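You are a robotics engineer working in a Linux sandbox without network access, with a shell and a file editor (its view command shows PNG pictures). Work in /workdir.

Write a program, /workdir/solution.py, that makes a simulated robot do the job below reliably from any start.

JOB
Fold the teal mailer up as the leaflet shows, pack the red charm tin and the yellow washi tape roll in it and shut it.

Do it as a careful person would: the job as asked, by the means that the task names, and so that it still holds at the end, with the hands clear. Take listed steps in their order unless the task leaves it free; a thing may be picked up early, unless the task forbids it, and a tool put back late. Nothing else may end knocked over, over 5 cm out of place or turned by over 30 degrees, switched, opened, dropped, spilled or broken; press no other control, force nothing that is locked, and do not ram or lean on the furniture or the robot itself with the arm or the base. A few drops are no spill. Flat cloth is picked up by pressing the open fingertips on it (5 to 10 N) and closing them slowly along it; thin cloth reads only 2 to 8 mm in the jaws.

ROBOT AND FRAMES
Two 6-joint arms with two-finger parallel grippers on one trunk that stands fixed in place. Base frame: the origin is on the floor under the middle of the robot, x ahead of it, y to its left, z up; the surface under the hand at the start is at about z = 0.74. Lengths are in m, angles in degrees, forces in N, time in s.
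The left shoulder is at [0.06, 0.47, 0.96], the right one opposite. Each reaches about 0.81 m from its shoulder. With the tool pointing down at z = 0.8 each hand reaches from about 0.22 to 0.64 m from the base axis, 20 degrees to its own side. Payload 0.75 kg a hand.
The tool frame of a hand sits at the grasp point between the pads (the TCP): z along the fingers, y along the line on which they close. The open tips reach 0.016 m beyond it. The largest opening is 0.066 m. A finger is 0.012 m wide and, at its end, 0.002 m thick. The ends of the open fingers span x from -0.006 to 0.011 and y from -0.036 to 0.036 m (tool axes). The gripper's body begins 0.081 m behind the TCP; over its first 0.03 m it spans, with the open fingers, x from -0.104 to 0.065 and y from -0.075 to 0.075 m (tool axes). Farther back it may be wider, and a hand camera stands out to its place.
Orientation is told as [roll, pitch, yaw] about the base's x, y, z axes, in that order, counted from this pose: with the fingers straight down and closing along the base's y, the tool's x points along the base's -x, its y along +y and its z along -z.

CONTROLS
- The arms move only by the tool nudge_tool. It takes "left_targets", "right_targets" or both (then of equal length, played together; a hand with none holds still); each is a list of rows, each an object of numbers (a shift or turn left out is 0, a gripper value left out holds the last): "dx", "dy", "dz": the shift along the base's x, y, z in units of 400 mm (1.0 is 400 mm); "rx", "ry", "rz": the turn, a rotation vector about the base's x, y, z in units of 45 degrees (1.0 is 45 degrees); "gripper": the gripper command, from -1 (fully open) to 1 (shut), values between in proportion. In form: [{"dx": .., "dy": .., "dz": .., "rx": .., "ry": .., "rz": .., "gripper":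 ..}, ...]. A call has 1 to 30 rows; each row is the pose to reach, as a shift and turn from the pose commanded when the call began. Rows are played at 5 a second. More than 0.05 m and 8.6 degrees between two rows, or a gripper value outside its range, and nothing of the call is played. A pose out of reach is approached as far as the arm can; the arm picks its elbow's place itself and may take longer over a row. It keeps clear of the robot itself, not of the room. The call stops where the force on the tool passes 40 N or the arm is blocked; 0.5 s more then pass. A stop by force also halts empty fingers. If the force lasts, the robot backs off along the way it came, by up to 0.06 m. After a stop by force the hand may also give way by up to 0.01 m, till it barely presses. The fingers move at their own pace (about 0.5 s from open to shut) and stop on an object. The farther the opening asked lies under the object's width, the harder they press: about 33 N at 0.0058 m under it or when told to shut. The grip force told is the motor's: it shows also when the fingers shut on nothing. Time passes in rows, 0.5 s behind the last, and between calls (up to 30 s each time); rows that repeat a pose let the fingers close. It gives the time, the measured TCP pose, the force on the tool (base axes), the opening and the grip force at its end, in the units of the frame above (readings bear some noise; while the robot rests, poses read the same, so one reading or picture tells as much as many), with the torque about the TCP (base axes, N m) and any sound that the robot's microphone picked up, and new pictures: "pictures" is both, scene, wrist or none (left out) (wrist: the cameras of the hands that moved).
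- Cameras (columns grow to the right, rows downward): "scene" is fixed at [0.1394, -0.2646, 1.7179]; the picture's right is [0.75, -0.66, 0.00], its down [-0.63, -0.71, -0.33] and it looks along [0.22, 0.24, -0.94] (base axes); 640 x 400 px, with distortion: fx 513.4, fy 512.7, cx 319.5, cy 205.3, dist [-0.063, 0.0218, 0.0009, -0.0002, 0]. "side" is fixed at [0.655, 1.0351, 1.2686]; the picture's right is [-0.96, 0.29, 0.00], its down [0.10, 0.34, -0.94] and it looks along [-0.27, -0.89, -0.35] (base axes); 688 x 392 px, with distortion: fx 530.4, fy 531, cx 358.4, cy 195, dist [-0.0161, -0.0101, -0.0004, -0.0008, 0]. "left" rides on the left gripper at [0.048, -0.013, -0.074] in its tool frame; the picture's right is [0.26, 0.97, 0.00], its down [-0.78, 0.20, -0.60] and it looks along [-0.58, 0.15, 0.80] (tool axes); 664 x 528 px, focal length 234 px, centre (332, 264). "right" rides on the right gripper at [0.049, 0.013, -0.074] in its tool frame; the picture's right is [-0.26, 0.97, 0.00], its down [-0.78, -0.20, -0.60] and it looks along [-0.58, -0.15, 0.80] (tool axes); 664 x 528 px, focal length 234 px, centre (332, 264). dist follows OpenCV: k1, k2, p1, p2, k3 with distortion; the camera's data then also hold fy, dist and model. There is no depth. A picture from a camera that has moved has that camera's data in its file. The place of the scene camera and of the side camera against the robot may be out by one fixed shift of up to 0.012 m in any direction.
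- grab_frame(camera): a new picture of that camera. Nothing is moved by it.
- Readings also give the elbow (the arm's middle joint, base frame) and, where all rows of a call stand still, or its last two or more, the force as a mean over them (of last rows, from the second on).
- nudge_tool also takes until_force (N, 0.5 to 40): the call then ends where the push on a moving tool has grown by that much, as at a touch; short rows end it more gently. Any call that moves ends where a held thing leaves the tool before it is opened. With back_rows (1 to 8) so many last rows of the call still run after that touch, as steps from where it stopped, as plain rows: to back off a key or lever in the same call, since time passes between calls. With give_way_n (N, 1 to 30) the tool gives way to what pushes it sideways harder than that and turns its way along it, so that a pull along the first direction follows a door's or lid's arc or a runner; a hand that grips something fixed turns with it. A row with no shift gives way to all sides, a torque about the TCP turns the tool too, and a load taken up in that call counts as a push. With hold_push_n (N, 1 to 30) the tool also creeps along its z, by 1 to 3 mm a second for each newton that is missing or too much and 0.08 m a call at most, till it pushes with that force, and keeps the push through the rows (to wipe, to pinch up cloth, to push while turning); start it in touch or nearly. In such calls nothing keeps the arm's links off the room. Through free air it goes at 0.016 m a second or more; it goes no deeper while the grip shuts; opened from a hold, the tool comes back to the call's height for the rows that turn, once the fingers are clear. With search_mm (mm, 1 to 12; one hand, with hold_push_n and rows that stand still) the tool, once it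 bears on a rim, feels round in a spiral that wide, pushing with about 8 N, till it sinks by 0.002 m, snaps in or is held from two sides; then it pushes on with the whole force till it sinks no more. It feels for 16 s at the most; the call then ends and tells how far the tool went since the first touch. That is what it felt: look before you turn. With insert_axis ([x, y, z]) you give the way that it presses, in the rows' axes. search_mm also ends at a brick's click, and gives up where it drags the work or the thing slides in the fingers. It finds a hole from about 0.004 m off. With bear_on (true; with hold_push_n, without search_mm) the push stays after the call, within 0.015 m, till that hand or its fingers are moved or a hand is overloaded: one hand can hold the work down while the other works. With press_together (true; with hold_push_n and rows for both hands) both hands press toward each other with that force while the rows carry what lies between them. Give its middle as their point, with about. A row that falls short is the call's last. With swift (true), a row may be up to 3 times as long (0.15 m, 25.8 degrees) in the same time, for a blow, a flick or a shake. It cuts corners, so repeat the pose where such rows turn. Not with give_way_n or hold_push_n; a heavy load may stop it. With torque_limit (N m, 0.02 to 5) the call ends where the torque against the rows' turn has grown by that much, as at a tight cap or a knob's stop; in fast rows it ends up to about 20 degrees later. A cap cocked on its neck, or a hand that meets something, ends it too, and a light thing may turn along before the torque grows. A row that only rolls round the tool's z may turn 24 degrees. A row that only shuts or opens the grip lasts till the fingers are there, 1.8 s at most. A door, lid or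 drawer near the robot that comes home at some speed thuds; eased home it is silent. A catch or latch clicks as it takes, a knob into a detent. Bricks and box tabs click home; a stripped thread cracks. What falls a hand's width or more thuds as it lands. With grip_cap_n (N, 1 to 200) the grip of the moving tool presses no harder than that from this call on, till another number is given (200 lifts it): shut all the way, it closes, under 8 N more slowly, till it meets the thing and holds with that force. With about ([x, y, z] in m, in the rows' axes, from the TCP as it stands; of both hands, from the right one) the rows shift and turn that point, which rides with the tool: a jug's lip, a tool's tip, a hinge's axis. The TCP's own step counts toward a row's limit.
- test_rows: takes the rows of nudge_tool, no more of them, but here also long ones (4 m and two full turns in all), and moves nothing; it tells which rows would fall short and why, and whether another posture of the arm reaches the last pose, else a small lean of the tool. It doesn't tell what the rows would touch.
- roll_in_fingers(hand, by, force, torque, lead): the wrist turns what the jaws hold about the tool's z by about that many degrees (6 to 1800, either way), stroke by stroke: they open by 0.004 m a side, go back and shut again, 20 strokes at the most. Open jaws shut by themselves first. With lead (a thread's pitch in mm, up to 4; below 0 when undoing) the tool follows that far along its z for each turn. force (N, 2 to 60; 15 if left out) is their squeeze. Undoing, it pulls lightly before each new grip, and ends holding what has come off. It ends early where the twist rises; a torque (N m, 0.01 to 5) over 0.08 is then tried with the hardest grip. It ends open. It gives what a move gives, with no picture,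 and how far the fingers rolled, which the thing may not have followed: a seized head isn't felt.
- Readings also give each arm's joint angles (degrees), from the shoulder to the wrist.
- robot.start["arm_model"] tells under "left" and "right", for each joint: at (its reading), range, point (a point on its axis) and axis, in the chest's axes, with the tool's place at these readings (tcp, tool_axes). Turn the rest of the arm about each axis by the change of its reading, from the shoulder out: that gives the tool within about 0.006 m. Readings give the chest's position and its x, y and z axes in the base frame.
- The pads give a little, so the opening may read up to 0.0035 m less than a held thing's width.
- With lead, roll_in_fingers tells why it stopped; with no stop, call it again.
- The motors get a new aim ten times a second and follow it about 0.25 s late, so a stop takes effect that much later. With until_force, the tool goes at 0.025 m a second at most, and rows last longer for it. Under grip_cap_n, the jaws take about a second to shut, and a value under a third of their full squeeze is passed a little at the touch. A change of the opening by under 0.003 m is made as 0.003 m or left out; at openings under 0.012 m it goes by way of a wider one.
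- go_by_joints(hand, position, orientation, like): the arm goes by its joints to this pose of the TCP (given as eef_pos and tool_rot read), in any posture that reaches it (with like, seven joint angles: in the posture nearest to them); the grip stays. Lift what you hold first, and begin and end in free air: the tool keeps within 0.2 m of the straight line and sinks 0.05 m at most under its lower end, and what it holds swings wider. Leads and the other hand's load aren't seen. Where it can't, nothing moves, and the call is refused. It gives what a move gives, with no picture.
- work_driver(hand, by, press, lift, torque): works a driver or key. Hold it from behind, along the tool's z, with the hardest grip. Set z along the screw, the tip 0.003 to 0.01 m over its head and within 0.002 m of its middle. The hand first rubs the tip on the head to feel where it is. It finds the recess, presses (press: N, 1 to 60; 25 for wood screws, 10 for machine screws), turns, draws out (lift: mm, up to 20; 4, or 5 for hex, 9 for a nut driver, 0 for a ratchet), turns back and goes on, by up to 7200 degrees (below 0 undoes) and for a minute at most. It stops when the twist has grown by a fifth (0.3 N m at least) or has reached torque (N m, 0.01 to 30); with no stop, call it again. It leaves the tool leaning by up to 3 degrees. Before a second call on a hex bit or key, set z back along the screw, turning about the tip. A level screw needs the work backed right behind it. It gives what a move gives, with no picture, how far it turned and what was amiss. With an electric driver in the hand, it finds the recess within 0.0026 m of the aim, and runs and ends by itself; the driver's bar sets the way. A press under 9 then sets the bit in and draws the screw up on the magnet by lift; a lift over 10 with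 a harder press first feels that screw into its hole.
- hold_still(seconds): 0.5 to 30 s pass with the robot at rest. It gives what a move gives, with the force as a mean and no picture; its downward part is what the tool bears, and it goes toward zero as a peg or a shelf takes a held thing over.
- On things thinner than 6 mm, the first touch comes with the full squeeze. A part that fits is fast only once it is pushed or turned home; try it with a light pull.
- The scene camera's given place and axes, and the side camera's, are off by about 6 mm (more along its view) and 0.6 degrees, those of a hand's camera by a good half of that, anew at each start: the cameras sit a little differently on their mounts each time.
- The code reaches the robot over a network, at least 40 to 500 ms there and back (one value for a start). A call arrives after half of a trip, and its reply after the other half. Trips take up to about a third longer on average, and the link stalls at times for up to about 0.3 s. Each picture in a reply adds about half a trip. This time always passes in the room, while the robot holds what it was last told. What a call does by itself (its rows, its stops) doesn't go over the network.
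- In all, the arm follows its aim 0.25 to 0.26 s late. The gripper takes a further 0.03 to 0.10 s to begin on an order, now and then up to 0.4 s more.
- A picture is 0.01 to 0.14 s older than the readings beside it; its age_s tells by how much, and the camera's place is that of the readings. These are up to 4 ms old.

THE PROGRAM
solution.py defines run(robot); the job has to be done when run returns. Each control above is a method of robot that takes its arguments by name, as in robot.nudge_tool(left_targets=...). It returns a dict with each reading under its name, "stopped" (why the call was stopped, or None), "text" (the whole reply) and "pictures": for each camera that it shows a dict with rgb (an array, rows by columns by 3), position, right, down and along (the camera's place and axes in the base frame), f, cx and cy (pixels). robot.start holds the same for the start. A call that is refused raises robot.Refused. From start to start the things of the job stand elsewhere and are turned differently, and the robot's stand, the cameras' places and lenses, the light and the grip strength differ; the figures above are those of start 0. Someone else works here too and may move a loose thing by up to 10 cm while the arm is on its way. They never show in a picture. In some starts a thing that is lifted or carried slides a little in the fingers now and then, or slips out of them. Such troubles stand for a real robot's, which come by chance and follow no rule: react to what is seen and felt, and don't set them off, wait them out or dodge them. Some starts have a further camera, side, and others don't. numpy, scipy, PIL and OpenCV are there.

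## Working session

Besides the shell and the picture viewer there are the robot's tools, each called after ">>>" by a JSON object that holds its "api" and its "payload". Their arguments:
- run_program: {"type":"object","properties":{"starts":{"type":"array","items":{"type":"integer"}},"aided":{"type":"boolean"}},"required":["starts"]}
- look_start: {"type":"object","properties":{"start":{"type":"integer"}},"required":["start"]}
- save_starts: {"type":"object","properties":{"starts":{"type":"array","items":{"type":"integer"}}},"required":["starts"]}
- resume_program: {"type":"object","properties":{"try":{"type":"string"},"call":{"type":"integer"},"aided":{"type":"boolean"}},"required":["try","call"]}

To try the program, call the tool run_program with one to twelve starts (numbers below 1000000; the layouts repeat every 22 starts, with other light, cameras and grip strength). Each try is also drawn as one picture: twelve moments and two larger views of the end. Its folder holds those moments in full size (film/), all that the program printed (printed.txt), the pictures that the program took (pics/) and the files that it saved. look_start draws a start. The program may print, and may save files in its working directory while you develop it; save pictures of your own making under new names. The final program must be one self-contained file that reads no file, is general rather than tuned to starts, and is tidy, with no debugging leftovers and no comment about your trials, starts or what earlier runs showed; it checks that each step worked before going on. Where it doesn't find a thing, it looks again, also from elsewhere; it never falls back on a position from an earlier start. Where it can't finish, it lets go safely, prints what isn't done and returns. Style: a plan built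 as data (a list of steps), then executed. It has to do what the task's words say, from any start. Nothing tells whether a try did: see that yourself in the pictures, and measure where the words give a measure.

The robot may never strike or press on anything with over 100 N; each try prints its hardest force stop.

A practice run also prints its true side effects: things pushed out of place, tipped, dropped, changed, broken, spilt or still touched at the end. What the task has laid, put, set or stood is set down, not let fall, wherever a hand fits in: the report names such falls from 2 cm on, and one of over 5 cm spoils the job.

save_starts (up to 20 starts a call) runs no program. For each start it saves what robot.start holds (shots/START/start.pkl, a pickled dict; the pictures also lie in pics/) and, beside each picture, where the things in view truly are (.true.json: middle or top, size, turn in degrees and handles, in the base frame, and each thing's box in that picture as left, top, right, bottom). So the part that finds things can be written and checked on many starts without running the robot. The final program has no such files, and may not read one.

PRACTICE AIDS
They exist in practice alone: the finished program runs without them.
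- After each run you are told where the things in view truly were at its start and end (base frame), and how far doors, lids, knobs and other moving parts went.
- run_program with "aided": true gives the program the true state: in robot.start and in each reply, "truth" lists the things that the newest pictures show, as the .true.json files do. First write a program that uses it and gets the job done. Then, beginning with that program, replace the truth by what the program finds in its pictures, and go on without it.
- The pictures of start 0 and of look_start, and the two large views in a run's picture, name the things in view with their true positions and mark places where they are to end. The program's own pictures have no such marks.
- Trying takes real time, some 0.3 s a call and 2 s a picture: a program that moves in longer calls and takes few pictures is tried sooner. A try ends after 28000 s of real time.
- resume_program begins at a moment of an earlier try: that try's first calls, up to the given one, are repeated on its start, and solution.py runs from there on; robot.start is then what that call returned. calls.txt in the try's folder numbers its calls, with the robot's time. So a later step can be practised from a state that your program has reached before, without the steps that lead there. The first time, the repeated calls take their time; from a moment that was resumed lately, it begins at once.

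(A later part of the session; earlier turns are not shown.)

```bash
cd /workdir; cat lib4.py; echo ------; cat steps.py
```

```text
import numpy as np, cv2, pickle, time, os, re
from scipy.spatial.transform import Rotation as Rot
np.set_printoptions(precision=1, suppress=True, linewidth=200)
R0=np.diag([-1.,1.,-1.])
X,Y,Z=np.eye(3)
def rot(ax,deg): return Rot.from_rotvec(np.asarray(ax,float)*np.radians(deg)).as_matrix()
def rpy2R(r): return Rot.from_euler('xyz',r,degrees=True).as_matrix()@R0
def cs(a): return np.cos(np.radians(a))
def sn(a): return np.sin(np.radians(a))
SIDES=('left','right'); SGN={'left':1,'right':-1}
TIP=np.array([0.002,0,0.016])
SH={'left':np.array([0.06,0.47,0.96]),'right':np.array([0.06,-0.47,0.96])}
L1,L2,L3=0.3059,0.3003,0.1997
KP=np.array([78,180,300,50,80,15.])
def ik(h,p,R,near=None,flip=None):
    w=p-L3*R[:,2]-SH[h]; az=np.arctan2(w[1],w[0]); r=np.hypot(w[0],w[1]); d=min(np.linalg.norm(w),L1+L2-1e-6)
    a=np.arctan2(r,w[2])-np.arccos((L1**2+d**2-L2**2)/(2*L1*d))
    b=np.arctan2(r,w[2])+np.arccos((L2**2+d**2-L1**2)/(2*L2*d))
    q2=np.degrees(a)-11.31; q4=np.degrees(b)-q2
    F=rot(Z,np.degrees(az))@rot(Y,np.degrees(b))
    q5,q6,q7=Rot.from_matrix(F.T@R).as_euler('ZYZ',degrees=True); s=-SGN[h]
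    q=np.array([s*np.degrees(az),q2,q4,s*q5,q6,s*q7])
    if near is None:
        return (q*[1,1,1,1,-1,1]+[0,0,0,180,0,180]+180)%360-180 if flip or (flip is None and abs(q[3])>150) else q
    c=[near+(x-near+180)%360-180 for x in (q,q*[1,1,1,1,-1,1]+[0,0,0,180,0,180])]
    return min(c,key=lambda x:np.abs(x-near).sum())
def chain(h,q):
    s=-SGN[h]; A=rot(Z,s*q[0]); y=A[:,1]; o=SH[h]
    e=o+A@rot(Y,q[1]+11.31)@Z*L1; F=A@rot(Y,q[1]+q[2]); w=e+F[:,2]*L2
    G=F@rot(Z,s*q[3]); H=G@rot(Y,q[4]); R=H@rot(Z,s*q[5])
    return np.array([s*Z,y,y,s*F[:,2],G[:,1],s*H[:,2]]),np.array([o,o,e,w,w,w]),w+L3*R[:,2],R
def fk(h,q): return chain(h,q)[2:]
def torques(h,q,at,F,M=(0,0,0)):
    ax,pt,p,R=chain(h,q); return np.cross(ax,p+R@at-pt)@F+ax@np.array(M,float)
def slack(h,q):
    """each joint's sag under the arm's weight and its dead band (degrees)"""
    ax,pt,p,R=chain(h,q); t=lambda arm: (np.cross(arm,-Z)*ax).sum(1)
    e,w,z=t(pt[2]-pt),t(pt[3]-pt),t(R[:,2]*0.1)
    sag=e*[0,2.09,0,0,0,0]+w*[0,1.48,1.59,0,0,0]+z*[0,2.1,1.26,5.07,2.44,0]
    return sag,np.array([0.14,0.28+0.45*sag[1],0.37,0.19,0.22,0.15])
SHORT={'front wall':'F','back wall':'B','lid':'Lid','tuck flap':'T','left front ear':'eLF','right front ear':'eRF','left back ear':'eLB','right back ear':'eRB','left outer wall':'oL','left wall top':'tL','left inner wall':'iL','right outer wall':'oR','right wall top':'tR','right inner wall':'iR','left lid wing':'wL','right lid wing':'wR'}
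def ori(lean_az,lean,spin=0):
    return rot(rot(Z,lean_az)@Y,lean)@rot(Z,spin)@R0
def slerp(Ra,Rb,t): return Rot.from_rotvec(t*Rot.from_matrix(Rb@Ra.T).as_rotvec()).as_matrix()@Ra
def W(p,R,g=None,y=0,F=(0,0,0),M=(0,0,0)):
    """waypoint: tip (mm), axes, grip command, finger offset (mm), force and moment exerted"""
    return dict(p=np.array(p,float),R=R,g=g,y=y,F=np.array(F,float),M=np.array(M,float))
def opening(mm): return 1-mm/33
class Bot:
    def __init__(s,robot):
        s.r=robot; s.last=robot.start; s.truth={}; s.note(s.last); s.log=[]
        s.variant=int(os.getcwd().split('start')[-1].split('_')[0])//22
        s.off={h:np.zeros(3) for h in SIDES}; s.cmd={}; s.aim={}; s.q={}; s.dir={}; s.load={}
        for h in SIDES: s.resync(h,sag=True)
        if os.path.exists('/workdir/resume.pkl') and robot.start['clock']>0:
            st=pickle.load(open('/workdir/resume.pkl','rb'))
            for k,v in st.items(): setattr(s,k,v)
            s.note(s.last)
        else: s.frame(); s.n=0
        s.hist={}
    def keep(s):
        s.n+=1
        s.hist[s.n]=pickle.loads(pickle.dumps({k:getattr(s,k) for k in ('off','cmd','aim','q','dir','o','M','n','truth','load')}))
        s.log.append({h:dict(qc=ik(h,*s.cmd[h],s.qm(h)),q=s.qm(h),f=s.last[h+'_wrist_force'],m=s.last[h+'_moment']) for h in SIDES})
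        pickle.dump(s.hist,open('hist.pkl','wb')); pickle.dump(s.log,open('log.pkl','wb'))
    def resync(s,h,sag=False):
        s.aim[h]=(s.pos(h),s.R(h)); s.q[h]=s.qm(h); s.dir[h]=np.zeros(6); s.load[h]=np.zeros(9)
        s.cmd[h]=fk(h,s.q[h]-slack(h,s.q[h])[0]) if sag else s.aim[h]
    def home(s,h,p,R,load=None,flip=None):
        q=ik(h,p,R,flip=flip); sag,band=slack(h,q); dr=np.clip((q-s.qm(h))/0.5,-1,1); pc,Rc=fk(h,q-sag+band*dr)
        rpy=Rot.from_matrix(Rc@R0).as_euler('xyz',degrees=True)
        s.note(s.r.go_by_joints(hand=h,position=list(map(float,pc)),orientation=rpy.tolist(),like=np.insert(q,2,0).tolist()))
        s.aim[h]=(p,R); s.q[h]=q; s.dir[h]=dr; s.load[h]=np.zeros(9) if load is None else load; s.cmd[h]=(pc,Rc); s.keep()
        if np.abs(s.qm(h)-q).max()>3: print('posture',h,q,s.qm(h))
    def settle(s,h,d):
        """shift the aim by d (mm) to where contact holds the hand; the command stays"""
        s.aim[h]=(s.aim[h][0]+s.M@d/1000,s.aim[h][1]); s.q[h]=ik(h,*s.aim[h],s.q[h])
    def jump(s,h,w,flip=None):
        p,R,ld=s.pose(h,w); q=ik(h,p,R,flip=flip)
        if np.abs(q-s.q[h])[[3,5]].max()>100:
            wrist=np.array([0.34,SGN[h]*0.3,1.12]); high=ik(h,wrist+L3*R0[:,2],R0)
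            for t in (s.q[h],q):
                k=np.r_[high[:3],t[3],np.clip(t[4],-25,25),t[5]]; s.home(h,*fk(h,k),flip=k[4]<0)
        s.home(h,p,R,ld,flip)
    def qm(s,h): return ik(h,s.pos(h),s.R(h),np.array(s.last[h+'_joint angles'])[[0,1,3,4,5,6]])
    def frame(s):
        m=s.truth['teal mailer']; s.o=np.array(m['centre'][:2]+[0.74]); s.M=rot(Z,(m['yaw']+180)%180-90)
    def note(s,rep):
        if 'left_eef_pos' in rep: s.last=rep
        s.fresh=[]
        for t in rep.get('truth',[]) or []:
            s.truth[t['name']]=t; s.fresh.append(t['name'])
    def ang(s,k): return next(s.truth['teal mailer '+n]['now'] for n in SHORT if SHORT[n]==k)
    def pos(s,h): return np.array(s.last[h+'_eef_pos'])
    def R(s,h): return rpy2R(s.last[h+'_tool_rot'])
    def tip(s,h,y=0): return s.M.T@(s.pos(h)+s.R(h)@(TIP+[0,y/1000,0])-s.o)*1000-s.off[h]
    def lag(s,h): return s.M.T@(s.pos(h)+s.R(h)@TIP-s.aim[h][0]-s.aim[h][1]@TIP)*1000
    def force(s,h):
        """force exerted, from the joints' deflection"""
        q=s.qm(h); sag,band=slack(h,q); tau=KP*np.radians(ik(h,*s.cmd[h],q)+sag-band*s.dir[h]-q)
        J=np.array([torques(h,q,s.load[h][6:] if s.load[h][8] else TIP,e) for e in np.eye(3)]).T; w=1/(KP*band)
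        return s.M.T@np.linalg.lstsq(J*w[:,None],tau*w,rcond=None)[0]
    def pose(s,h,w):
        R=s.M@w['R']; at=TIP+[0,w['y']/1000,0]
        return s.o+s.M@(w['p']+s.off[h])/1000-R@at,R,np.r_[s.M@w['F'],s.M@w['M'],at]
    def show(s,tag='',hands=SIDES):
        m=s.truth['teal mailer']
        seen=s.__dict__.setdefault('seen',{}); ch=[n for n in sorted(s.fresh) if n[12:] in SHORT and abs(s.truth[n]['now']-seen.get(n,0))>1.5]
        a=' '.join(f"{SHORT[n[12:]]}={s.truth[n]['now']:.0f}" for n in ch); seen.update({n:s.truth[n]['now'] for n in ch})
        d=s.M.T@(np.array(m['centre'])-s.o)*1000
        I=lambda v:','.join(f'{x:.0f}' for x in np.round(v)+0)
        t=' '.join(f"{h[0]}:e({I(s.lag(h))}) F({I(s.force(h))}){np.linalg.norm(s.last[h+'_wrist_force']):.0f}" for h in hands)
        print(f"{s.n} {tag}|{t}|{I(d)} y{(m['yaw']+180)%180-90-np.degrees(np.arctan2(s.M[1,0],s.M[0,0])):.0f}"+(f" t{m['tilt']}" if m['tilt'] else '')+f"|{a}")
    def play(s,paths,**kw):
        n=max(len(p) for p in paths.values())
        paths={h:p+[p[-1]]*(n-len(p)) for h,p in paths.items()}
        for i in range(0,n,30):
            k2=dict(kw); rows={}; new={}; each={h:[] for h in paths}
            if i+30<n: k2.pop('pictures',None)
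            for h,path in paths.items():
                q,dr=s.q[h],s.dir[h]; p0,Ra=s.cmd[h]; out=[]; run=0; low=99; ld=s.load[h]; bend=np.degrees(torques(h,q,ld[6:],ld[:3],ld[3:6])/KP)
                for p,R,g,ld in path[i:i+30]:
                    q1=ik(h,p,R,q); bend1=np.degrees(torques(h,q1,ld[6:],ld[:3],ld[3:6])/KP)
                    dr=np.clip(dr+(q1-q+0.2*(bend1-bend))/0.12,-1,1); q,bend=q1,bend1
                    sag,band=slack(h,q); low=min(low,abs(q[4]))
                    pc,Rc=fk(h,q-sag+band*dr+bend)
                    row=dict(zip(('dx','dy','dz','rx','ry','rz'),map(float,np.r_[(pc-p0)/0.4,Rot.from_matrix(Rc@Ra.T).as_rotvec(degrees=True)/45])))
                    if g is not None: row['gripper']=float(g)
                    out.append(row); each[h].append((q,dr,(pc,Rc),(p,R),ld))
                if low<10: print('  ! singular',h,low)
                rows[h+'_targets']=out; new[h]=(q,dr,(pc,Rc),(p,R),ld,run)
            rep=s.r.nudge_tool(**rows,**k2); s.note(rep)
            bad=None
            for l in rep['text'].split('\n'):
                if 'reach' in l or 'sound' in l or 'heard' in l or 'click' in l: print('  !',l[:150])
                if 'out of reach' in l: bad=int(re.search(r'row (\d+)',l).group(1))
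            for h in paths: s.q[h],s.dir[h],s.cmd[h],s.aim[h],s.load[h]=new[h][:5] if bad is None else each[h][bad-1]
            if rep['stopped']:
                print('  STOPPED',str(rep['stopped'])[:90])
                for h in SIDES: s.resync(h,sag=True)
            if rep['stopped'] and 'left the tool' in str(rep['stopped']):
                s.keep(); k=i+int(re.search(r'row (\d+)',str(rep['stopped'])).group(1))
                return s.play({h:p[k-1:] for h,p in paths.items()},**kw)
            if rep['stopped'] or bad: s.keep(); break
            s.keep()
        return rep
    def go(s,step=25,astep=6,fstep=3,rest=1,**kw):
        tg={h:kw.pop(h) for h in SIDES if h in kw}
        tg={h:(t if isinstance(t,list) else [t]) for h,t in tg.items()}
        N=max(len(t) for t in tg.values()); tg={h:t+[t[-1]]*(N-len(t)) for h,t in tg.items()}
        paths={h:[] for h in tg}; cur={h:(*s.aim[h],s.load[h]) for h in tg}
        for k in range(N):
            nxt={h:s.pose(h,t[k]) for h,t in tg.items()}
            n=int(np.ceil(max(max(np.linalg.norm(nxt[h][0]-cur[h][0])*1000/step,np.degrees(Rot.from_matrix(nxt[h][1]@cur[h][1].T).magnitude())/astep,np.linalg.norm((nxt[h][2]-cur[h][2])[:3]*[1,1,0.5])/fstep,0.5) for h in tg)))
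            for h,t in tg.items():
                (p0,Ra,la),(p,R,lb)=cur[h],nxt[h]; at=lb[6:]
                for j in range(1,n+1):
                    a=j/n; Rj=slerp(Ra,R,a); paths[h].append(((p0+Ra@at)*(1-a)+(p+R@at)*a-Rj@at,Rj,t[k]['g'],np.r_[(la*(1-a)+lb*a)[:6],at]))
                cur[h]=nxt[h]
        return s.play({h:p+[p[-1]]*rest for h,p in paths.items()},**kw)
    def wait(s,t):
        s.note(s.r.hold_still(seconds=t)); s.keep()
    def snap(s,cam):
        s.note(s.r.grab_frame(camera=cam)); s.keep()
    def park(s):
        for h in SIDES: s.home(h,np.array([0.33,SGN[h]*0.25,0.95]),R0)
------
def lean(h,az,tilt,spin=0):
    """rail in the plane of the lean when spin=0"""
    return ori(az,tilt,(az-90*SGN[h]+180)%360-180+spin)
def V(*a): return np.array(a,float)
def other(h): return 'left' if h=='right' else 'right'
def yaw_of(b): return np.degrees(np.arctan2(b.M[1,0],b.M[0,0]))
def aimed(b,h,y=0): return b.M.T@(b.aim[h][0]+b.aim[h][1]@(TIP+[0,y/1000,0])-b.o)*1000-b.off[h]
def shift(b,h,d,g=None): return W(aimed(b,h)+d,b.M.T@b.aim[h][1],g)
def rise(b,hands=SIDES,dz=60): b.go(**{h:shift(b,h,Z*dz) for h in hands},rest=0)
def touch(b,**w):
    """set the fingertips down on their waypoints and learn their height there"""
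    b.go(**{h:{**t,'p':t['p']+Z*10,'F':np.zeros(3)} for h,t in w.items()},step=15,rest=0)
    b.go(**{h:{**t,'p':t['p']-Z*1,'F':-5*Z} for h,t in w.items()},step=4)
    for h,t in w.items():
        b.off[h][2]+=b.tip(h,t['y'])[2]-t['p'][2]; b.settle(h,b.tip(h,t['y'])-aimed(b,h,t['y']))
def drag(b,x,y,yaw,flat=False,N=8):
    b.frame(); d=b.M.T@(V(x,y,0.74)-b.o)*1000; da=yaw-yaw_of(b)
    spots=[(-30,170),(0,170),(35,170)]+flat*[(0,120),(35,120),(85,115),(180,108)]
    def room(h,p):
        ends=[b.o+b.M@q/1000 for q in (p,rot(Z,da)@p+d)]
        return min(min(e[0]-0.26,0.57-np.linalg.norm((e-SH[h])[:2]),np.linalg.norm((e-SH[h])[:2])-0.28) for e in ends)
    P={h:max((V(u,SGN[h]*v,3) for u,v in spots),key=lambda p:room(h,p)) for h in SIDES}
    R={h:rot(Z,-np.clip(yaw_of(b)+da/2,-10,10))@lean(h,SGN[h]*90,5) for h in SIDES}
    for h in SIDES: b.jump(h,W(P[h]+Z*80,R[h]))
    touch(b,**{h:W(P[h],R[h],1) for h in SIDES})
    P={h:b.tip(h) for h in SIDES}; n=int(max(np.linalg.norm(d)/20,abs(da)/8))+1
    at=lambda h,t: rot(Z,da*t)@P[h]+d*t
    def fr(h,t):
        v=at(h,t+0.01)-at(h,t); return 0.3*N*v/np.linalg.norm(v)-N*Z
    b.go(**{h:[W(P[h],R[h],1,F=-N*Z)]+[W(at(h,t),rot(Z,da*t)@R[h],1,F=fr(h,t)) for t in np.linspace(0,1,n+1)] for h in SIDES},step=12,rest=2); b.show('drag')
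    b.go(**{h:W(b.tip(h),rot(Z,da)@R[h],1,F=-2*Z) for h in SIDES},rest=0)
    rise(b); b.snap('scene'); b.frame(); print('at',b.o[:2]*1000,yaw_of(b))
class Holder:
    def __init__(s,b,h,p,R,N=11,g=1,up=25):
        s.b,s.h,s.p,s.R,s.N,s.g=b,h,V(*p),R,N,g
        b.jump(h,W(s.p+Z*up,R)); touch(b,**{h:W(s.p,R,g)}); s.p=b.tip(h)
    def __call__(s,f=np.zeros(3),k=0.8): return {s.h:W(s.p,s.R,s.g,F=V(-f[0]*k,-f[1]*k,-s.N))}
    def release(s):
        s.b.go(**{s.h:[W(s.p,s.R,s.g,F=-3*Z),W(s.p+Z*12,s.R,s.g)]},step=8,rest=0)
def lift_edge(b,h,c,az,r,R,H,fa,ft,key,goals=(12,24,36),need=8):
    c=V(*c,0); d=rot(Z,az)@X; y=33*np.sign(R[:,1]@d)
    rad=lambda a: d*cs(a)+Z*sn(a)
    tan=lambda a: -d*sn(a)+Z*cs(a)
    b.jump(h,W(c+d*(r+9)+Z*40,R,-1,y)); b.go(**{h:W(c+d*(r+9)+Z*25,R,-1,y)},**H(),rest=0)
    for k in range(3):
        touch(b,**{h:W(c+d*(r+9),R,-1,y)})
        b.go(**{h:W(c+d*r,R,-1,y,F=-d*fa-4*Z)},**H(-d*(fa+1),1),step=4,rest=2); b.show('pre')
        t=b.tip(h,y); c1=t-d*r; c1[2]=0; a=0
        for goal in goals:
            f=fa*-rad((a+goal)/2)+min(goal/18,1)*ft*tan(goal)
            b.go(**{h:W(c1+r*rad(goal),R,-1,y,F=f)},**H(f),step=4)
            t=b.tip(h,y)-c1; a=np.degrees(np.arctan2(t[2],t@d))
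        b.show(f'a {a:.0f} r {np.hypot(t[2],t@d):.0f}',[h])
        b.go(**{h:[W(c1+r*rad(a)+d*10,R,-1,y),W(c+d*(r+15)+Z*25,R,-1,y)]},**H(),step=8); b.show('rest',[])
        if sum(b.ang(k) for k in key.split('+'))>need: break
def push_over(b,h,c,az,r,R,H,ft,top,key,rr=42):
    c=V(*c,1.5); d=rot(Z,az)@X; y=33*np.sign(R[:,1]@d)
    rad=lambda a: d*cs(a)+Z*sn(a)
    tan=lambda a: -d*sn(a)+Z*cs(a)
    b.go(**{h:[W(c+d*(r+12)+Z*20,R,-1,y),W(c+d*(r+10)+Z*4,R,-1,y),W(c+d*(r-5)+Z*4,R,-1,y,F=-d*2),W(c+rr*rad(25),R,-1,y,F=-d*ft*0.6)]},**H(-d*ft*0.6),step=6); b.show('under',[h])
    for a in (50,75,100,125,top):
        f=tan(a)*ft*(0.3+0.7*a/150)
        b.go(**{h:W(c+rr*rad(a-3),R,-1,y,F=f)},**H(f),step=8); b.show(f'push {a}')
    b.wait(10); b.show('held',[h])
    b.go(**{h:[W(c+rr*rad(a),R,-1,y) for a in (125,100,75)]},**H(),step=10); b.show('back',[])
S=np.diag([1.,-1,1])
def for_hand(h,w):
    """waypoints are written for the left hand and mirrored for the right"""
    if isinstance(w,list): return [for_hand(h,x) for x in w]
    return w if h=='left' else dict(p=S@w['p'],R=S@w['R']@S,g=w['g'],y=-w['y'],F=S@w['F'],M=-S@w['M'])
def moved(w,d,**k): return {**w,'p':w['p']+V(*d),**k}
def holding(b,h,N=11):
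    H=Holder.__new__(Holder); H.b,H.h,H.p,H.R,H.N,H.g=b,h,aimed(b,h),b.M.T@b.aim[h][1],N,1
    return H
def ear_point(su,wall,e,rho=40,z=None,**k):
    p=V(56.5,85,1.5)+rot(-Y,wall)@V(np.interp(e,[0,85,136],[22 if su>0 else 14,18 if su>0 else 16,12]) if z is None else z,rho*cs(e),rho*sn(e)); t=np.clip(e/140,0,1)
    R=lean('left',102+14*t,np.interp(e,[0,85,136],[52,44,47]),3*t) if su>0 else lean('left',96-8*t,41,32*t)
    return W(p*[su,1,1],R,1,**k)
def ear(b,h,su,H):
    key='e'+h[0].upper()+'FB'[su>0]; wall=b.ang('FB'[su>0]); m=lambda w: for_hand(h,w)
    w=ear_point(su,wall,-35,44)
    b.jump(h,m(moved(w,(0,45,30),g=None))); b.go(**{h:m([moved(w,(0,30,10)),w])},**H(),step=12,rest=0)
    ws=m([ear_point(su,min(wall+e/10,87),e,F=V(-su*cs(e),-sn(e),-0.7*(e>90))*(0.5+1.7*e/134)) for e in (0,30,60,85,110,138)])
    b.go(**{h:ws[:4]},**H(ws[3]['F']),step=9); b.show('mid',[h])
    b.go(**{h:ws[4:]},**H(ws[-1]['F']),step=9); b.show('in',[h]); b.wait(3.5)
    w=ear_point(su,85,60,z=16)
    b.go(**{h:m([ear_point(su,85,100,z=12),w,moved(w,(0,35,30))])},**H(),step=12); b.show(key,[]); assert b.ang(key)>60
def ears(b,h):
    o=other(h); so=SGN[o]; b.snap('scene'); b.frame()
    H=Holder(b,o,(-10,so*15,3),lean(o,so*100,24,180),up=90)
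    for su in (1,-1): ear(b,h,su,H)
    return H
def side_lift(b,h,H):
    m=lambda w: for_hand(h,w); c=V(-10,150.5,0); r=61; R=ori(90,12); y=33
    rad=lambda a: V(0,cs(a),sn(a)); tan=lambda a: V(0,-sn(a),cs(a))
    b.jump(h,m(W(c+Y*(r+9)+Z*40,R,-1,y))); b.go(**{h:m(W(c+Y*(r+9)+Z*25,R,-1,y))},**H(),rest=0)
    touch(b,**{h:m(W(c+Y*(r+9),R,-1,y))}); fa=8; ft=2.5
    w=m(W(c+Y*r,R,-1,y,F=-Y*fa-4*Z)); b.go(**{h:w},**H(w['F']*1.1,1),step=4,rest=2); b.show('pre')
    t=b.tip(h,w['y'])*[1,SGN[h],1]; c1=V(t[0],t[1]-r,0); a=0
    for goal in (12,24,36,50):
        w=m(W(c1+r*rad(goal),R,-1,y,F=-fa*rad((a+goal)/2)*(1-goal/120)+min(goal/18,1)*ft*tan(goal)))
        b.go(**{h:w},**H(w['F']),step=4)
        t=b.tip(h,w['y'])*[1,SGN[h],1]-c1; a=np.degrees(np.arctan2(t[2],t[1])); b.show(f'a {a:.0f} r {np.hypot(t[2],t[1]):.0f}',[h])
    b.go(**{h:m([W(c1+r*rad(a)+Y*10,R,-1,y),W(c+Y*(r+20)+Z*60,R,-1,y)])},**H(),step=10); b.show('rest',[])
def ear_grip(B,e,g,tilt=43,r=28,d=31,**k):
    A=rot(-Y,B)@rot(-X,e); t=rot(Z,-tilt)
    return W(V(56.5,-85,1.5)+A@V(r,-d,0),A@t@np.array([[0,0,-1.],[-1,0,0],[0,1,0]]),g,**k)
def back_over(b):
    h='right'; b.snap('scene'); b.frame(); b.off[h][:]=0
    B0=b.ang('B')+6; e0=b.ang('eRB')-5; w=ear_grip(B0,e0,opening(36)); back=-w['R'][:,2]
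    b.jump(h,{**w,'p':w['p']+back*70},True); b.go(right=[{**w,'p':w['p']+back*50},w],step=12); b.show('at',[h])
    b.go(right=[{**w,'g':1}]*4); b.show('grip %.1f'%(b.last['right_width']*1000),[h])
    d=b.M.T@(V(0.412,0,0.74)-b.o)*1000
    def held(B,e,d): M=min(0.1+(B-60)*0.0025,0.35); return moved(ear_grip(B,e,1,M=(0,-M,0),F=(0,0,-M/0.113)),d)
    b.go(right=[held(70,10,0*d),moved(ear_grip(72,10,1),Z*2),moved(ear_grip(72,10,1),d+Z*2),held(75,8,d)],step=12,astep=5); b.show('carried',[h])
    for seg in (((95,0),(120,-10),(135,-18),(151,-25)),):
        b.go(right=[held(B,e,d) for B,e in seg],astep=5); b.show(f'p{seg[-1][0]} %.1f'%(b.last['right_width']*1000),[h])
    b.wait(10); b.show('held',[h])
    b.go(right=[moved(ear_grip(B,e,1),d) for B,e in ((135,-18),(115,-5),(92,8))],astep=6); b.show('up',[h])
    w=moved(ear_grip(92,8,1),d); b.go(right=[{**w,'g':opening(30)}]*3); b.go(right=shift(b,h,-w['R'][:,2]*70)); b.snap('scene'); b.show('end',[])
def front_wall(b):
    h='right'; b.frame()
    H=Holder(b,'left',(5,68,3),lean('left',86,39,22),up=70)
    lift_edge(b,h,(-56.5,42),180,58.5,rot(X,18)@ori(180,12,90),H,8,3.5,'F')
    push_over(b,h,(-56.5,20),180,58.5,rot(X,15)@ori(180,22,90),H,6,155,'F')
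    rise(b,[h],60); H.release(); b.go(left=shift(b,'left',V(0,80,70)),right=shift(b,h,V(30,-200,30))); b.snap('scene'); b.show('end',[]); assert b.ang('F')>70 and b.truth['teal mailer']['centre'][2]<0.745
def erect(b,h,H):
    m=lambda w: for_hand(h,w); R=ori(90,15)
    b.jump(h,m(W((-100,75,100),R))); w=m(W((-65,60,42),R,1,F=X*2.5))
    b.go(**{h:m([W((-100,60,42),R,1),W((-85,60,42),R,1)])},**H(),step=14,rest=0); b.go(**{h:w},**H(w['F']),step=6,rest=2); b.show('F in',[h])
    b.go(**{h:m([W((-85,65,45),R,1),W((-80,170,110),R,1)])},**H(),step=20,rest=0); b.show('F',[])
    R=ori(80,35,50); b.jump(h,m(W((105,175,125),R)))
    b.go(**{h:m([W((112,112,120),R,1),W((40,108,122),R,1,F=-X)])},**H(),step=12,rest=2); b.show('B in',[h])
    b.go(**{h:m([W((75,112,122),R,1),W((75,190,135),R,1)])},**H(),step=20,rest=0); b.show('B',[])
def side_R(tilt): return rot(-Y,np.interp(tilt,[0,10,20,30,45],[22,21,16,10,0]))@ori(90,tilt,np.interp(tilt,[8,20,35,45],[0,22,22,0]))
def strip_point(a,r,tilt,gap,finger,f=0,u=-15):
    return W(V(u,88.2+r*cs(a),1.5+r*sn(a)),ori(90,tilt),opening(gap),finger*gap/2,F=V(0,-sn(a),cs(a))*f)
def roll_point(beta,s,tilt,u,outer=89.7,f=0):
    p=V(u,82,60.6)+rot(X,beta)@V(0,1.5,s); R=side_R(tilt); gap=np.clip((outer-p[1])/R[1,1],0,66)
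    return W(p,R,opening(gap),-gap/2,F=f*V(0,-cs(beta),-sn(beta))*[1,0,1])
ROLL=[(75,36,48,-22),(90,38,41,-20),(105,42,33,-17),(120,46,24,-13),(135,49,14,-12),(148,51,5,-11),(158,52,0,-10)]
def side_up(b,h,H):
    m=lambda w: for_hand(h,w)
    b.go(**{h:m([strip_point(10,140,42,66,1),strip_point(1.2,136,42,66,1)])},**H(),step=12,rest=0)
    for seg in (((1.5,115,42,66),(5,98,42,66)),((15,86,42,66),(40,82,40,60)),((70,80,38,50),(98,80,38,40))):
        ws=m([strip_point(*p,1,1+p[0]/100) for p in seg]); b.go(**{h:ws},**H(ws[-1]['F']),step=9); b.show(f'u{seg[-1][0]}',[h])
    b.wait(2)
    b.go(**{h:m([strip_point(a,r,42,50,1) for a,r in ((70,85),(45,95),(30,140))])},**H(),step=14,rest=0); b.show('rest',[])
def side_roll(b,h,H):
    m=lambda w: for_hand(h,w)
    b.go(**{h:m([strip_point(36,125,50,66,-1),strip_point(42,95,50,66,-1)])},**H(),step=14,rest=0)
    ws=m([strip_point(a,80,50,66,-1,1+a/100,u) for a,u in ((55,-17),(80,-20),(105,-24))]); b.go(**{h:ws},**H(ws[-1]['F']),step=8); b.show('over',[h])
    for p in ROLL:
        w=m(roll_point(*p,f=2.5)); b.go(**{h:w},**H(),step=5,astep=3); b.show(f'r{p[0]} %.0f z%.0f'%(b.last[h+'_width']*1000,b.tip(h,w['y'])[2]),[h])
        assert np.abs(b.lag(h)).max()<18
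        if p[0]==120:
            H.release(); o=other(h); b.go(**{o:[shift(b,o,V(0,SGN[o]*25,75)),shift(b,o,V(0,SGN[o]*140,90))]},rest=0); H=dict
def side_click(b,h):
    m=lambda w: for_hand(h,w); R=side_R(0)
    for gap in (20,13,6):
        b.go(**{h:m(W((-10,min(89.7-gap/2,85),11),R,opening(gap)))},astep=2,rest=2); b.show(f'v{gap} %.1f %.0fN z%.0f'%(b.last[h+'_width']*1000,b.last[h+'_grasp_force'],b.tip(h)[2]),[h])
    b.go(**{h:[shift(b,h,0*Z,opening(g)) for g in (12,18,18)]}); b.go(**{h:shift(b,h,Z*65)}); b.snap('scene'); b.frame(); b.show('out',[])
    seat(b,h)
def seat(b,h):
    m=lambda w: for_hand(h,w); R=side_R(42); w=W((-25,59,55),R,1)
    b.go(**{h:m([moved(w,(0,5,35)),moved(w,(0,0,8))])},rest=0)
    b.go(**{h:m(moved(w,(0,0,0),F=-Z*12))},step=4,rest=3); b.show(f'z{b.tip(h)[2]:.1f}',[h])
    b.go(**{h:m([moved(w,(0,0,25)),W((-25,170,110),R,1)])},rest=0)
def side(b,h):
    o=other(h); so=SGN[o]; b.snap('scene'); b.frame()
    H=Holder(b,o,(-6,so*13,3),lean(o,so*100,24,180),up=90)
    side_lift(b,h,H); side_up(b,h,H); side_roll(b,h,H); side_click(b,h)
BOX={'B':88,'F':89,'eLF':90,'eLB':90,'eRF':90,'eRB':90,'oL':90,'tL':81,'iL':99,'oR':90,'tR':81,'iR':99}
def lid_point(L,a,w,d,off=0):
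    """a point of the left wing: a along the lid, d from the wing's crease, off from its outer face"""
    return V(58.5,0,60.5)+rot(-Y,L-2)@V(-d*sn(w)+off*cs(w),77+d*cs(w)+off*sn(w),a)
def wing_point(w,L=0,a=27,d=30,**k):
    t=np.clip(w/148,0,1)
    return W(lid_point(L,a,w,d,3.5),lean('left',54+62*t,64,26+8*t),1,**k)
def wing(b,h,H,top=150,hold=5):
    key='w'+h[0].upper(); m=lambda w: for_hand(h,w); w=wing_point(-25,0,d=32)
    b.jump(h,m(moved(w,(15,70,15),g=None))); b.go(**{h:m([moved(w,(10,45,8)),w])},**H(),step=12,rest=0)
    ws=m([wing_point(e,L,F=V(-cs(e),-sn(e),0)*(0.7+3.5*e/150)) for e,L in ((0,0),(30,4),(60,4),(90,0),(120,-4),(top,-8))])
    for seg in (ws[:2],ws[2:4],ws[4:]):
        b.go(**{h:seg},**H(seg[-1]['F']),step=8); b.show('w',[h])
    b.wait(hold); b.show('held',[h]); w=wing_point(55)
    b.go(**{h:m([wing_point(110,-3),wing_point(80),w,moved(w,(-5,50,15)),moved(w,(-20,90,60))])},**H(),step=12); b.snap('scene'); b.show(key,[])
def floor_holder(b,o):
    so=SGN[o]; b.snap('scene'); b.frame()
    return Holder(b,o,(-6,so*13,3),lean(o,so*100,24,180),up=90)
def leave(b,H):
    H.release(); o=H.h; b.go(**{o:[shift(b,o,V(0,SGN[o]*10,75)),shift(b,o,V(-20,SGN[o]*20,95)),shift(b,o,V(-40,SGN[o]*170,110))]},rest=0)
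def carry(b,h,x,y,yaw):
    m=lambda w: for_hand(h,w); b.snap('scene'); b.frame(); R=side_R(0); b.off[h][:]=0
    b.jump(h,m(W((-25,85,100),R))); b.go(**{h:m([W((-18,85,80),R,opening(34)),W((-5,85,38),R,opening(34))])},step=12)
    w=m(W((-5,85,38),R,1)); b.go(**{h:[w]*3}); A=rot(Z,yaw-yaw_of(b)); d=b.M.T@(V(x,y,0.74)-b.o)*1000
    b.go(**{h:W(A@w['p']+d,A@w['R'],1)},step=12,astep=3); b.go(**{h:[shift(b,h,0*Z,opening(30))]*3}); b.go(**{h:[shift(b,h,V(-15,0,55)),shift(b,h,V(-30,SGN[h]*90,75))]})
    b.snap('scene'); b.frame(); print('at',b.o[:2]*1000,yaw_of(b))
def tuck_point(L,T,s,off=0): return V(56.5,0,60.5)+rot(-Y,L)@(Z*109.8+rot(-Y,T)@V(off,0,s))
def tuck_grip(L,T,g,psi=25,s=25,v=52,**k):
    A=rot(-Y,L+T); z=-A@V(0,cs(psi),sn(psi)); x=-A@V(0,sn(psi),-cs(psi))
    return W(tuck_point(L,T,s)+Y*v,np.c_[x,np.cross(z,x),z],g,**k)
def local(b,p): return b.M.T@(V(*p)-b.o)*1000
def roomy(b,h,ws):
    """the waypoint that keeps the wrist joints farthest from their ends"""
    return min(ws,key=lambda w:np.abs(ik(h,*b.pose(h,w)[:2],flip=False)[[3,5]]).max())
def pack(b,h,name):
    b.snap('scene'); b.frame(); t=b.truth[name]; p=local(b,t['centre']); p[2]=5; R=ori(180,12,180); b.off[h][:]=0
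    if 'tin' in name:
        w=roomy(b,h,[W(p,rot(Z,t['yaw']-yaw_of(b)+k)@R,-1) for k in (0,180)]); to=V(4,-22,8.5); loose=57
    else:
        w=roomy(b,h,[W(p-rot(Z,k)@Y*20,rot(Z,k)@R,opening(24)) for k in (0,45,-45,90,-90)]); to=V(4,23,8.5); loose=18
    b.jump(h,moved(w,Z*60,g=None),False); b.go(**{h:[moved(w,Z*30),w]},step=10,rest=2); b.show('at',[h])
    b.go(**{h:[{**w,'g':1}]*3}); b.go(**{h:moved(w,Z*85,g=1)}); print('held',b.last[h+'_width'])
    high=W(to+V(-12,0,85),R,1); b.go(**{h:[{**high,'p':high['p']+V(0,SGN[h]*130,0)},high]},step=30,astep=8,rest=0)
    b.go(**{h:[W(to+Z*15,R,1),W(to,R,1,F=-2*Z)]},step=10,rest=2); b.show('down',[h])
    b.go(**{h:[W(to,R,opening(loose))]*3}); b.go(**{h:[W(to+V(-5,0,30),R),W(to+V(-18,0,85),R),W(to+V(-30,SGN[h]*170,95),R)]},step=15,rest=0)
    b.snap('scene'); print(name,local(b,b.truth[name]['centre']))
def tuck(b,h):
    m=lambda w: for_hand(h,w); b.snap('scene'); b.frame(); L0=b.ang('B')+b.ang('Lid')-90
    grip=lambda L,T,g,**k: tuck_grip(L,T,g,22,27,**k); w=grip(L0,0,opening(40)); back=-w['R'][:,2]
    b.jump(h,m(moved(w,back*70,g=None)),False); b.go(**{h:m([moved(w,back*50),w])},step=12); b.go(**{h:m([{**w,'g':1}]*4)}); b.show('grip',[h])
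    for L,T in ((-3,30),(-6,60),(-9,90),(-12,110)): b.go(**{h:m(grip(L,T,1))},astep=5); b.show(f'T{T}',[h])
    b.wait(3); w=grip(-3,62,1); b.go(**{h:m([grip(-8,90,1),w])}); b.go(**{h:m([{**w,'g':opening(30)}]*3)})
    b.go(**{h:m(moved(w,-w['R'][:,2]*60,g=None))}); b.snap('scene'); b.show('tuck',[])
```

```bash
cd /workdir; cat e33.py; echo -----; cat e24.py; echo ----; cat e27.py; echo ----; cat e13.py; echo; echo ----; cat model.py; echo ---; cat opt.py; echo ---; cat res.py; echo ---; cat util.py; cat mont.py
```

```text
def run(robot):
    b=Bot(robot); b.jump('left',W((-25,120,110),side_R(42))); seat(b,'left'); carry(b,'right',0.365,0,0)
    pack(b,'left','yellow washi tape roll'); pack(b,'right','red charm tin'); tuck(b,'left')
-----
def run(robot):
    b=Bot(robot)
    rise(b,['right'],40); front_wall(b)
    H=ears(b,'right'); H.release(); rise(b,['left'],90); b.go(left=shift(b,'left',V(0,160,0)))
    H=ears(b,'left'); b.go(left=shift(b,'left',V(0,40,50)),**H()); erect(b,'left',H); side_lift(b,'left',H); side_up(b,'left',H); side_roll(b,'left',H)
    H.release(); rise(b,['right'],80); b.go(right=shift(b,'right',V(0,-120,0))); b.show('free',['left'])
    side_click(b,'left'); b.snap('scene'); b.snap('left')
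    b.go(left=[W((-25,85,25),side_R(0),opening(g)) for g in (12,16,20,25,30,30)]); b.wait(1); b.show('open',[])
----
def run(robot):
    b=Bot(robot); b.go(left=shift(b,'left',V(0,120,20)),right=shift(b,'right',V(0,-60,0))); side(b,'right'); b.snap('scene'); b.show('end')
----
def back_wall(b):
    h='right'
    H=Holder(b,'left',(-17,0,3),lean('left',95,35,-160))
    lift_edge(b,h,(80,-85),-90,52,0,H,6,1.7,'eRB')
    c=V(56.5,0,1.5); rad=lambda a: X*cs(a)+Z*sn(a); tan=lambda a: -X*sn(a)+Z*cs(a)
    R=lambda a: ori(-90,48+min(a,90)/15,min(a,90)); y=-33
    b.jump(h,W((88,-165,25),R(0),-1,y)); touch(b,right=W((88,-150,0),R(0),-1,y))
    b.go(right=[W((88,-150,5),R(0),-1,y),W((90,-130,4),R(0),-1,y),W((96,-100,3.5),R(0),-1,y,F=(0,1,0)),W((98,-70,5),R(0),-1,y,F=(0,4,1))],**H(Y*4),step=8); b.show('wedge')
    for a in (20,40,60,80,100):
        f=tan(a)*min(1+a/25,4)
        b.go(right=W(c+42*rad(a-4)-Y*68,R(a),-1,y,F=f),**H(f),step=8,astep=5); b.show(f'b{a}',[h])
        if a>30 and b.ang('B')<a-25: return
    b.wait(2); b.snap('side')
    b.go(right=[W(c+42*rad(70)-Y*68,R(70),-1,y),W(c+42*rad(42)-Y*72,R(45),-1,y),W(c+42*rad(42)+V(0,-160,30),R(45),-1,y)],**H(),step=14); b.show('out',[])
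    rise(b,['left'],30); b.go(left=shift(b,'left',V(-10,150,60)),right=shift(b,h,V(0,-30,40))); b.snap('scene'); drag(b,0.32,-0.05,-26)
    H=Holder(b,'left',(-25,105,3),lean('left',90,48,-90))
    R=lean(h,-25,50); v=35
    b.go(right=shift(b,h,V(0,-90,30))); b.jump(h,W((150,-190,90),R,1)); b.go(right=[W((175,-130,25),R,1),W((165,0,20),R,1),W(c+48*rad(40)+Y*v,R,1)],**H(),step=14); b.show('behind')
    for a in (70,90,110,130,150):
        f=tan(a)*(2+(a-50)/30)-Z*(a>80)*1.5
        b.go(right=W(c+48*rad(a-4)+Y*v,R,1,F=f),**H(f),step=8); b.show(f'd{a}')
    b.wait(4); b.snap('side'); b.show('held')
    b.go(right=[W(c+48*rad(a)+Y*v,R,1) for a in (120,90,60)],**H(),step=10); b.snap('scene'); b.show('back',[])
def run(robot):
    b=Bot(robot); b.park(); b.snap('scene')
    drag(b,0.33,0.02,-5,True)
    back_wall(b)

----
from lib4 import *
from scipy.spatial import ConvexHull
def sym(pts): return pts+[(u,-v) for u,v in pts[::-1]]
PAN={'base':(None,None,None,[(-56.5,-88.2),(56.5,-88.2),(56.5,88.2),(-56.5,88.2)]),
 'F':('base',(-56.5,0),Y,[(-56.5,85),(-115,85),(-115,-85),(-56.5,-85)]),
 'B':('base',(56.5,0),-Y,[(56.5,85),(115.5,85),(115.5,-85),(56.5,-85)]),
 'Lid':('B',(115.5,0),-Y,sym([(115.5,77),(225.3,77)])),
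 'T':('Lid',(225.3,0),-Y,sym([(225.3,73),(261,72),(273,66),(278,54)]))}
for s,k in ((1,'L'),(-1,'R')):
    m=lambda P,a=1:[(a*u,s*v) for u,v in P]
    ear=[(59.5,85),(59.5,134),(63,137),(96.5,137),(109.5,113.5),(112,85)]
    PAN['e'+k+'F']=('F',(0,s*85),s*X,m(ear,-1)); PAN['e'+k+'B']=('B',(0,s*85),s*X,m(ear))
    PAN['o'+k]=('base',(0,s*88.2),s*X,m([(-56.5,88.2),(56.5,88.2),(56.5,147.3),(-56.5,147.3)]))
    PAN['t'+k]=('o'+k,(0,s*147.3),s*X,m([(-55,147.3),(55,147.3),(55,154.1),(-55,154.1)]))
    PAN['i'+k]=('t'+k,(0,s*154.1),s*X,m([(-53,154.1),(53,154.1),(51,211.5),(-51,211.5)]))
    PAN['w'+k]=('Lid',(0,s*77),s*X,m([(117,77),(117,86),(123,101),(139,117),(167,129),(199,128),(216,80),(216,77)]))
def frames(ang):
    T={}
    for n,(par,c,ax,_) in PAN.items():
        if par is None: T[n]=(np.eye(3),np.zeros(3)); continue
        c=np.array([*c,1.5]); A=rot(ax,ang.get(n,0)); R,t=T[par]; T[n]=(R@A,R@(c-A@c)+t)
    return T
def place(ang,n,u,v,z=1.5):
    R,t=frames(ang)[n]; return R@[u,v,z]+t
def fill(poly,d=5):
    P=np.array(poly,float); out=[P[i]+(P[(i+1)%len(P)]-P[i])*t for i in range(len(P)) for t in np.arange(0,1,d/2/np.linalg.norm(P[(i+1)%len(P)]-P[i]))]
    g=np.array([(u,v) for u in np.arange(P[:,0].min(),P[:,0].max(),d) for v in np.arange(P[:,1].min(),P[:,1].max(),d)])
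    E=ConvexHull(P).equations; g=g[(g@E[:,:2].T+E[:,2]).max(1)<0]
    P=np.vstack([out,g]); return np.c_[P,np.full(len(P),1.5)]
PTS={n:fill(p[3]) for n,p in PAN.items()}
def bx(x0,x1,y0,y1,z0,z1): return np.array([[x,y,z] for x in (x0,x1) for y in (y0,y1) for z in (z0,z1)],float)
from functools import lru_cache
@lru_cache(None)
def parts(h,w):
    P={}
    for s in (1,-1):
        a=w/2
        P['f+' if s>0 else 'f-']=np.array([[x,s*y,16] for x in (-3,7) for y in (a,a+2)]+[[x,s*y,-60] for x in (-34,20) for y in (a+7,a+33)]+[[x,s*y,-80] for x in (-25,20) for y in (a+7,a+33)],float)
    P['rail']=bx(-22,22,-75,75,-100,-78); P['motor']=bx(-28,28,-25,25,-215,-81); P['block']=bx(-108,-40,-23,23,-148,-98)
    y=-13*SGN[h]; P['cam']=bx(25,65,y-10,y+10,-92,-68)
    out={}
    for n,V in P.items():
        H=ConvexHull(V); S=np.vstack([V[a]+(V[b]-V[a])*np.linspace(0,1,12)[:,None] for t in H.simplices for a,b in ((t[0],t[1]),(t[1],t[2]),(t[0],t[2]))])
        out[n]=(np.unique(np.round(H.equations,4),axis=0),np.unique(np.round(S),axis=0))
    return out
def tcp(w): return w['p']-w['R']@(TIP*1000+[0,w['y'],0])
def width(w): return int(round((1-w['g'])*33))
def dist(E,P): return (P@E[:,:3].T+E[:,3]).max(1).min()
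def clear(hands,ang,C=(350,0)):
    """all clearances (mm) and arm postures"""
    T=frames(ang); D={}; Q={}; o=np.array([C[0],C[1],740.]); M=rot(Z,C[2] if len(C)>2 else 0)
    for h,w in hands.items():
        p=tcp(w); R=w['R']; q=ik(h,(M@p+o)/1000,M@R); Q[h]=(q,np.linalg.norm((M@p+o)/1000-L3*M@R[:,2]-SH[h]))
        for n,(E,S) in parts(h,width(w)).items():
            S=S@R.T+p
            if n[0]!='f': D[h[0]+'.'+n,'table']=S[:,2].min()
            D[h[0]+'.'+n,'slab']=np.maximum(S@M[0]+C[0]-180,S[:,2]-93).min()
            for k,(A,t) in T.items(): D[h[0]+'.'+n,k]=dist(E,(PTS[k]@A.T+t-p)@R)-1.5
            if h=='left' and 'right' in hands:
                v=hands['right']
                for k,(E2,S2) in parts('right',width(v)).items():
                    D['l.'+n,'r.'+k]=min(dist(E2,(S-tcp(v))@v['R']),dist(E,(S2@v['R'].T+tcp(v)-p)@R))
    return D,Q
def report(tag,hands,ang,C=(350,0),lim=10,skip=()):
    D,Q=clear(hands,ang,C)
    s=' '.join(f'{a}/{b}={d:.0f}' for (a,b),d in sorted(D.items(),key=lambda x:x[1]) if d<lim and not (a[2]=='f' and b=='base') and b not in skip)
    print(tag,'|',' '.join(f"{h[0]}:d{d*1000:.0f} q2={q[1]:.0f} w{q[3]:.0f},{q[4]:.0f},{q[5]:.0f}" for h,(q,d) in Q.items()),'|',s)
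def lean(h,az,tilt,spin=0):
    """rail in the plane of the lean when spin=0"""
    return ori(az,tilt,(az-90*SGN[h]+180)%360-180+spin)
---
exec(open('/workdir/model.py').read()); exec(open('/workdir/steps.py').read())
def margin(hands,ang,C,h,skip=(),fw=3.0):
    """smallest clearance of hand h (finger clearances count fw-fold), with posture penalties"""
    D,Q=clear(hands,ang,C); m=[]
    for (a,b),d in D.items():
        if not (a[0]==h[0] or b[:2]==h[0]+'.'): continue
        if a[2]=='f':
            if b in skip or b=='base': continue
            m.append((d*fw if '.' not in b else d,a,b))
        else: m.append((d,a,b))
    q,d=Q[h]
    m+=[((0.585-d)*1000,'reach',''),((abs(q[4])-8)*2.5,'sing',''),((110-abs(q[4]))*2,'q6',''),((178-abs(q[5]))*2,'q7',''),((178-abs(q[3]))*2,'q5','')]
    return min(m)
def search(f,lo,hi,n=150,it=200,seed=0,top=3):
    r=np.random.default_rng(seed); lo=np.array(lo,float); hi=np.array(hi,float)
    P=sorted(((f(x),x) for x in lo+(hi-lo)*r.random((n,len(lo)))),key=lambda t:-t[0][0])[:top]
    for v,x in P:
        s=0.12
        for i in range(it//top):
            y=np.clip(x+(hi-lo)*s*r.standard_normal(len(lo)),lo,hi); w=f(y)
            if w[0]>v[0]: v,x=w,y
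            else: s=max(s*0.96,0.01)
        print(np.round(x),'%.0f'%v[0],v[1:])
---
import pickle,sys
pickle.dump(pickle.load(open(f'/workdir/runs/{sys.argv[1]}/hist.pkl','rb'))[int(sys.argv[2])],open('/workdir/resume.pkl','wb'))
---
import json, cv2, numpy as np, glob, pickle
from mont import mont
def loadpic(base):
    c=json.load(open(base+'.json'))
    c={k:(np.array(v) if isinstance(v,list) else v) for k,v in c.items()}
    c['rgb']=cv2.imread(base+'.png')[:,:,::-1].copy()
    return c
def project(c,P):
    P=np.asarray(P,float); d=P-c['position']
    z=d@c['along']; x=d@c['right']/z; y=d@c['down']/z
    if 'dist' in c:
        k1,k2,p1,p2,k3=c['dist']; r2=x*x+y*y; s=1+r2*(k1+r2*(k2+r2*k3))
        x,y=x*s+2*p1*x*y+p2*(r2+2*x*x), y*s+p1*(r2+2*y*y)+2*p2*x*y
    return np.stack([c['f']*x+c['cx'],c.get('fy',c['f'])*y+c['cy']],-1)
def topdown(c,z=0.743,x0=0.05,x1=0.85,y0=-0.6,y1=0.6,res=0.002):
    xs=np.arange(x1,x0,-res); ys=np.arange(y1,y0,-res)
    X,Y=np.meshgrid(xs,ys,indexing='ij')
    uv=project(c,np.stack([X,Y,np.full_like(X,z)],-1)).astype(np.float32)
    return cv2.remap(c['rgb'],uv[...,0],uv[...,1],cv2.INTER_CUBIC)
def truth(i):
    T={}
    for f in glob.glob(f'shots/{i}/pics/*.true.json'):
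        for t in json.load(open(f))['things']: T[t['name']]=t
    return T
import sys, cv2, numpy as np
def mont(files, out, cols, scale=1.0, labels=None):
    ims=[]
    for i,f in enumerate(files):
        im=cv2.imread(f) if isinstance(f,str) else f
        if im is None: im=np.zeros((100,100,3),np.uint8)
        im=cv2.resize(im,None,fx=scale,fy=scale,interpolation=cv2.INTER_AREA if scale<1 else cv2.INTER_CUBIC)
        if labels: 
            cv2.putText(im,str(labels[i]),(4,18),0,0.6,(0,0,0),3); cv2.putText(im,str(labels[i]),(4,18),0,0.6,(0,255,255),1)
        ims.append(im)
    h=max(i.shape[0] for i in ims); w=max(i.shape[1] for i in ims)
    rows=(len(ims)+cols-1)//cols
    M=np.zeros((rows*h,cols*w,3),np.uint8)
    for k,im in enumerate(ims):
        M[k//cols*h:k//cols*h+im.shape[0],k%cols*w:k%cols*w+im.shape[1]]=im
    cv2.imwrite(out,M)
if __name__=='__main__':
    out=sys.argv[1]; cols=int(sys.argv[2]); sc=float(sys.argv[3]); fs=sys.argv[4:]
    mont(fs,out,cols,sc,[f.split('/')[-1][:-4] for f in fs])
```

```bash
cd /workdir; ls runs | tail -8; ls runs/048_start19 runs/048_start19/film; cat runs/048_start19/printed.txt; tail -22 runs/048_start19/calls.txt | cut -c1-150
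```

```text
041_start19
042_start19
043_start19
044_start19
045_start19
046_start19
047_start19
048_start19
runs/048_start19:
calls.txt
film
film.png
hist.pkl
log.pkl
pics
printed.txt
solution.py

runs/048_start19/film:
00_420s.png
01_420s.png
02_430s.png
03_442s.png
04_442s.png
05_463s.png
06_463s.png
07_487s.png
08_487s.png
09_514s.png
10_514s.png
11_514s.png
229 z49.3|l:e(0,0,-6) F(-5,10,-8)17|0,0,1 y0|B=89 F=89 eLB=90 iL=86 oL=90 tL=94 eRF=90 oR=90 tR=92
at [363.   2.] 1.0
241 at|l:e(-1,2,0) F(0,0,-5)3|0,0,1 y0|eRB=90 iR=88
held 0.0104
245 down|l:e(0,0,-1) F(-1,1,-2)4|0,0,1 y0|
yellow washi tape roll [ 3.8 45.9 11. ]
253 at|r:e(-1,-1,-1) F(-2,-1,2)3|0,0,1 y0|
held 0.047
257 down|r:e(1,0,-1) F(-2,-2,0)3|0,0,1 y0|
red charm tin [  4.7 -20.1  12. ]
266 grip|l:e(1,-1,1) F(-1,1,-1)4|0,0,1 y0|
267 T30|l:e(-1,-1,1) F(0,1,0)9|27,-2,2 y1|Lid=8 T=14
268 T60|l:e(-2,-1,-1) F(1,-1,-1)3|51,-2,4 y2 t1|Lid=11 T=36
269 T90|l:e(-1,-1,0) F(-1,2,-1)4|65,-1,6 y3 t3|T=63
270 T110|l:e(-1,-1,0) F(-2,3,-1)6|71,-1,7 y3 t4|B=91 Lid=9 T=82
275 tuck||61,2,1 y5|Lid=1 T=42
254 472.2 s nudge_tool
255 473.9 s nudge_tool
256 478.3 s nudge_tool
257 481.3 s nudge_tool
258 482.7 s nudge_tool
259 487.1 s nudge_tool
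260 487.2 s grab_frame
261 487.3 s grab_frame
262 488.6 s go_by_joints
263 491.6 s go_by_joints
264 493.1 s go_by_joints
265 495.3 s nudge_tool
266 497.1 s nudge_tool
267 499.1 s nudge_tool
268 501.1 s nudge_tool
269 503.2 s nudge_tool
270 504.8 s nudge_tool
271 508.4 s hold_still
272 510.6 s nudge_tool
273 512.2 s nudge_tool
274 513.6 s nudge_tool
275 513.7 s grab_frame
```

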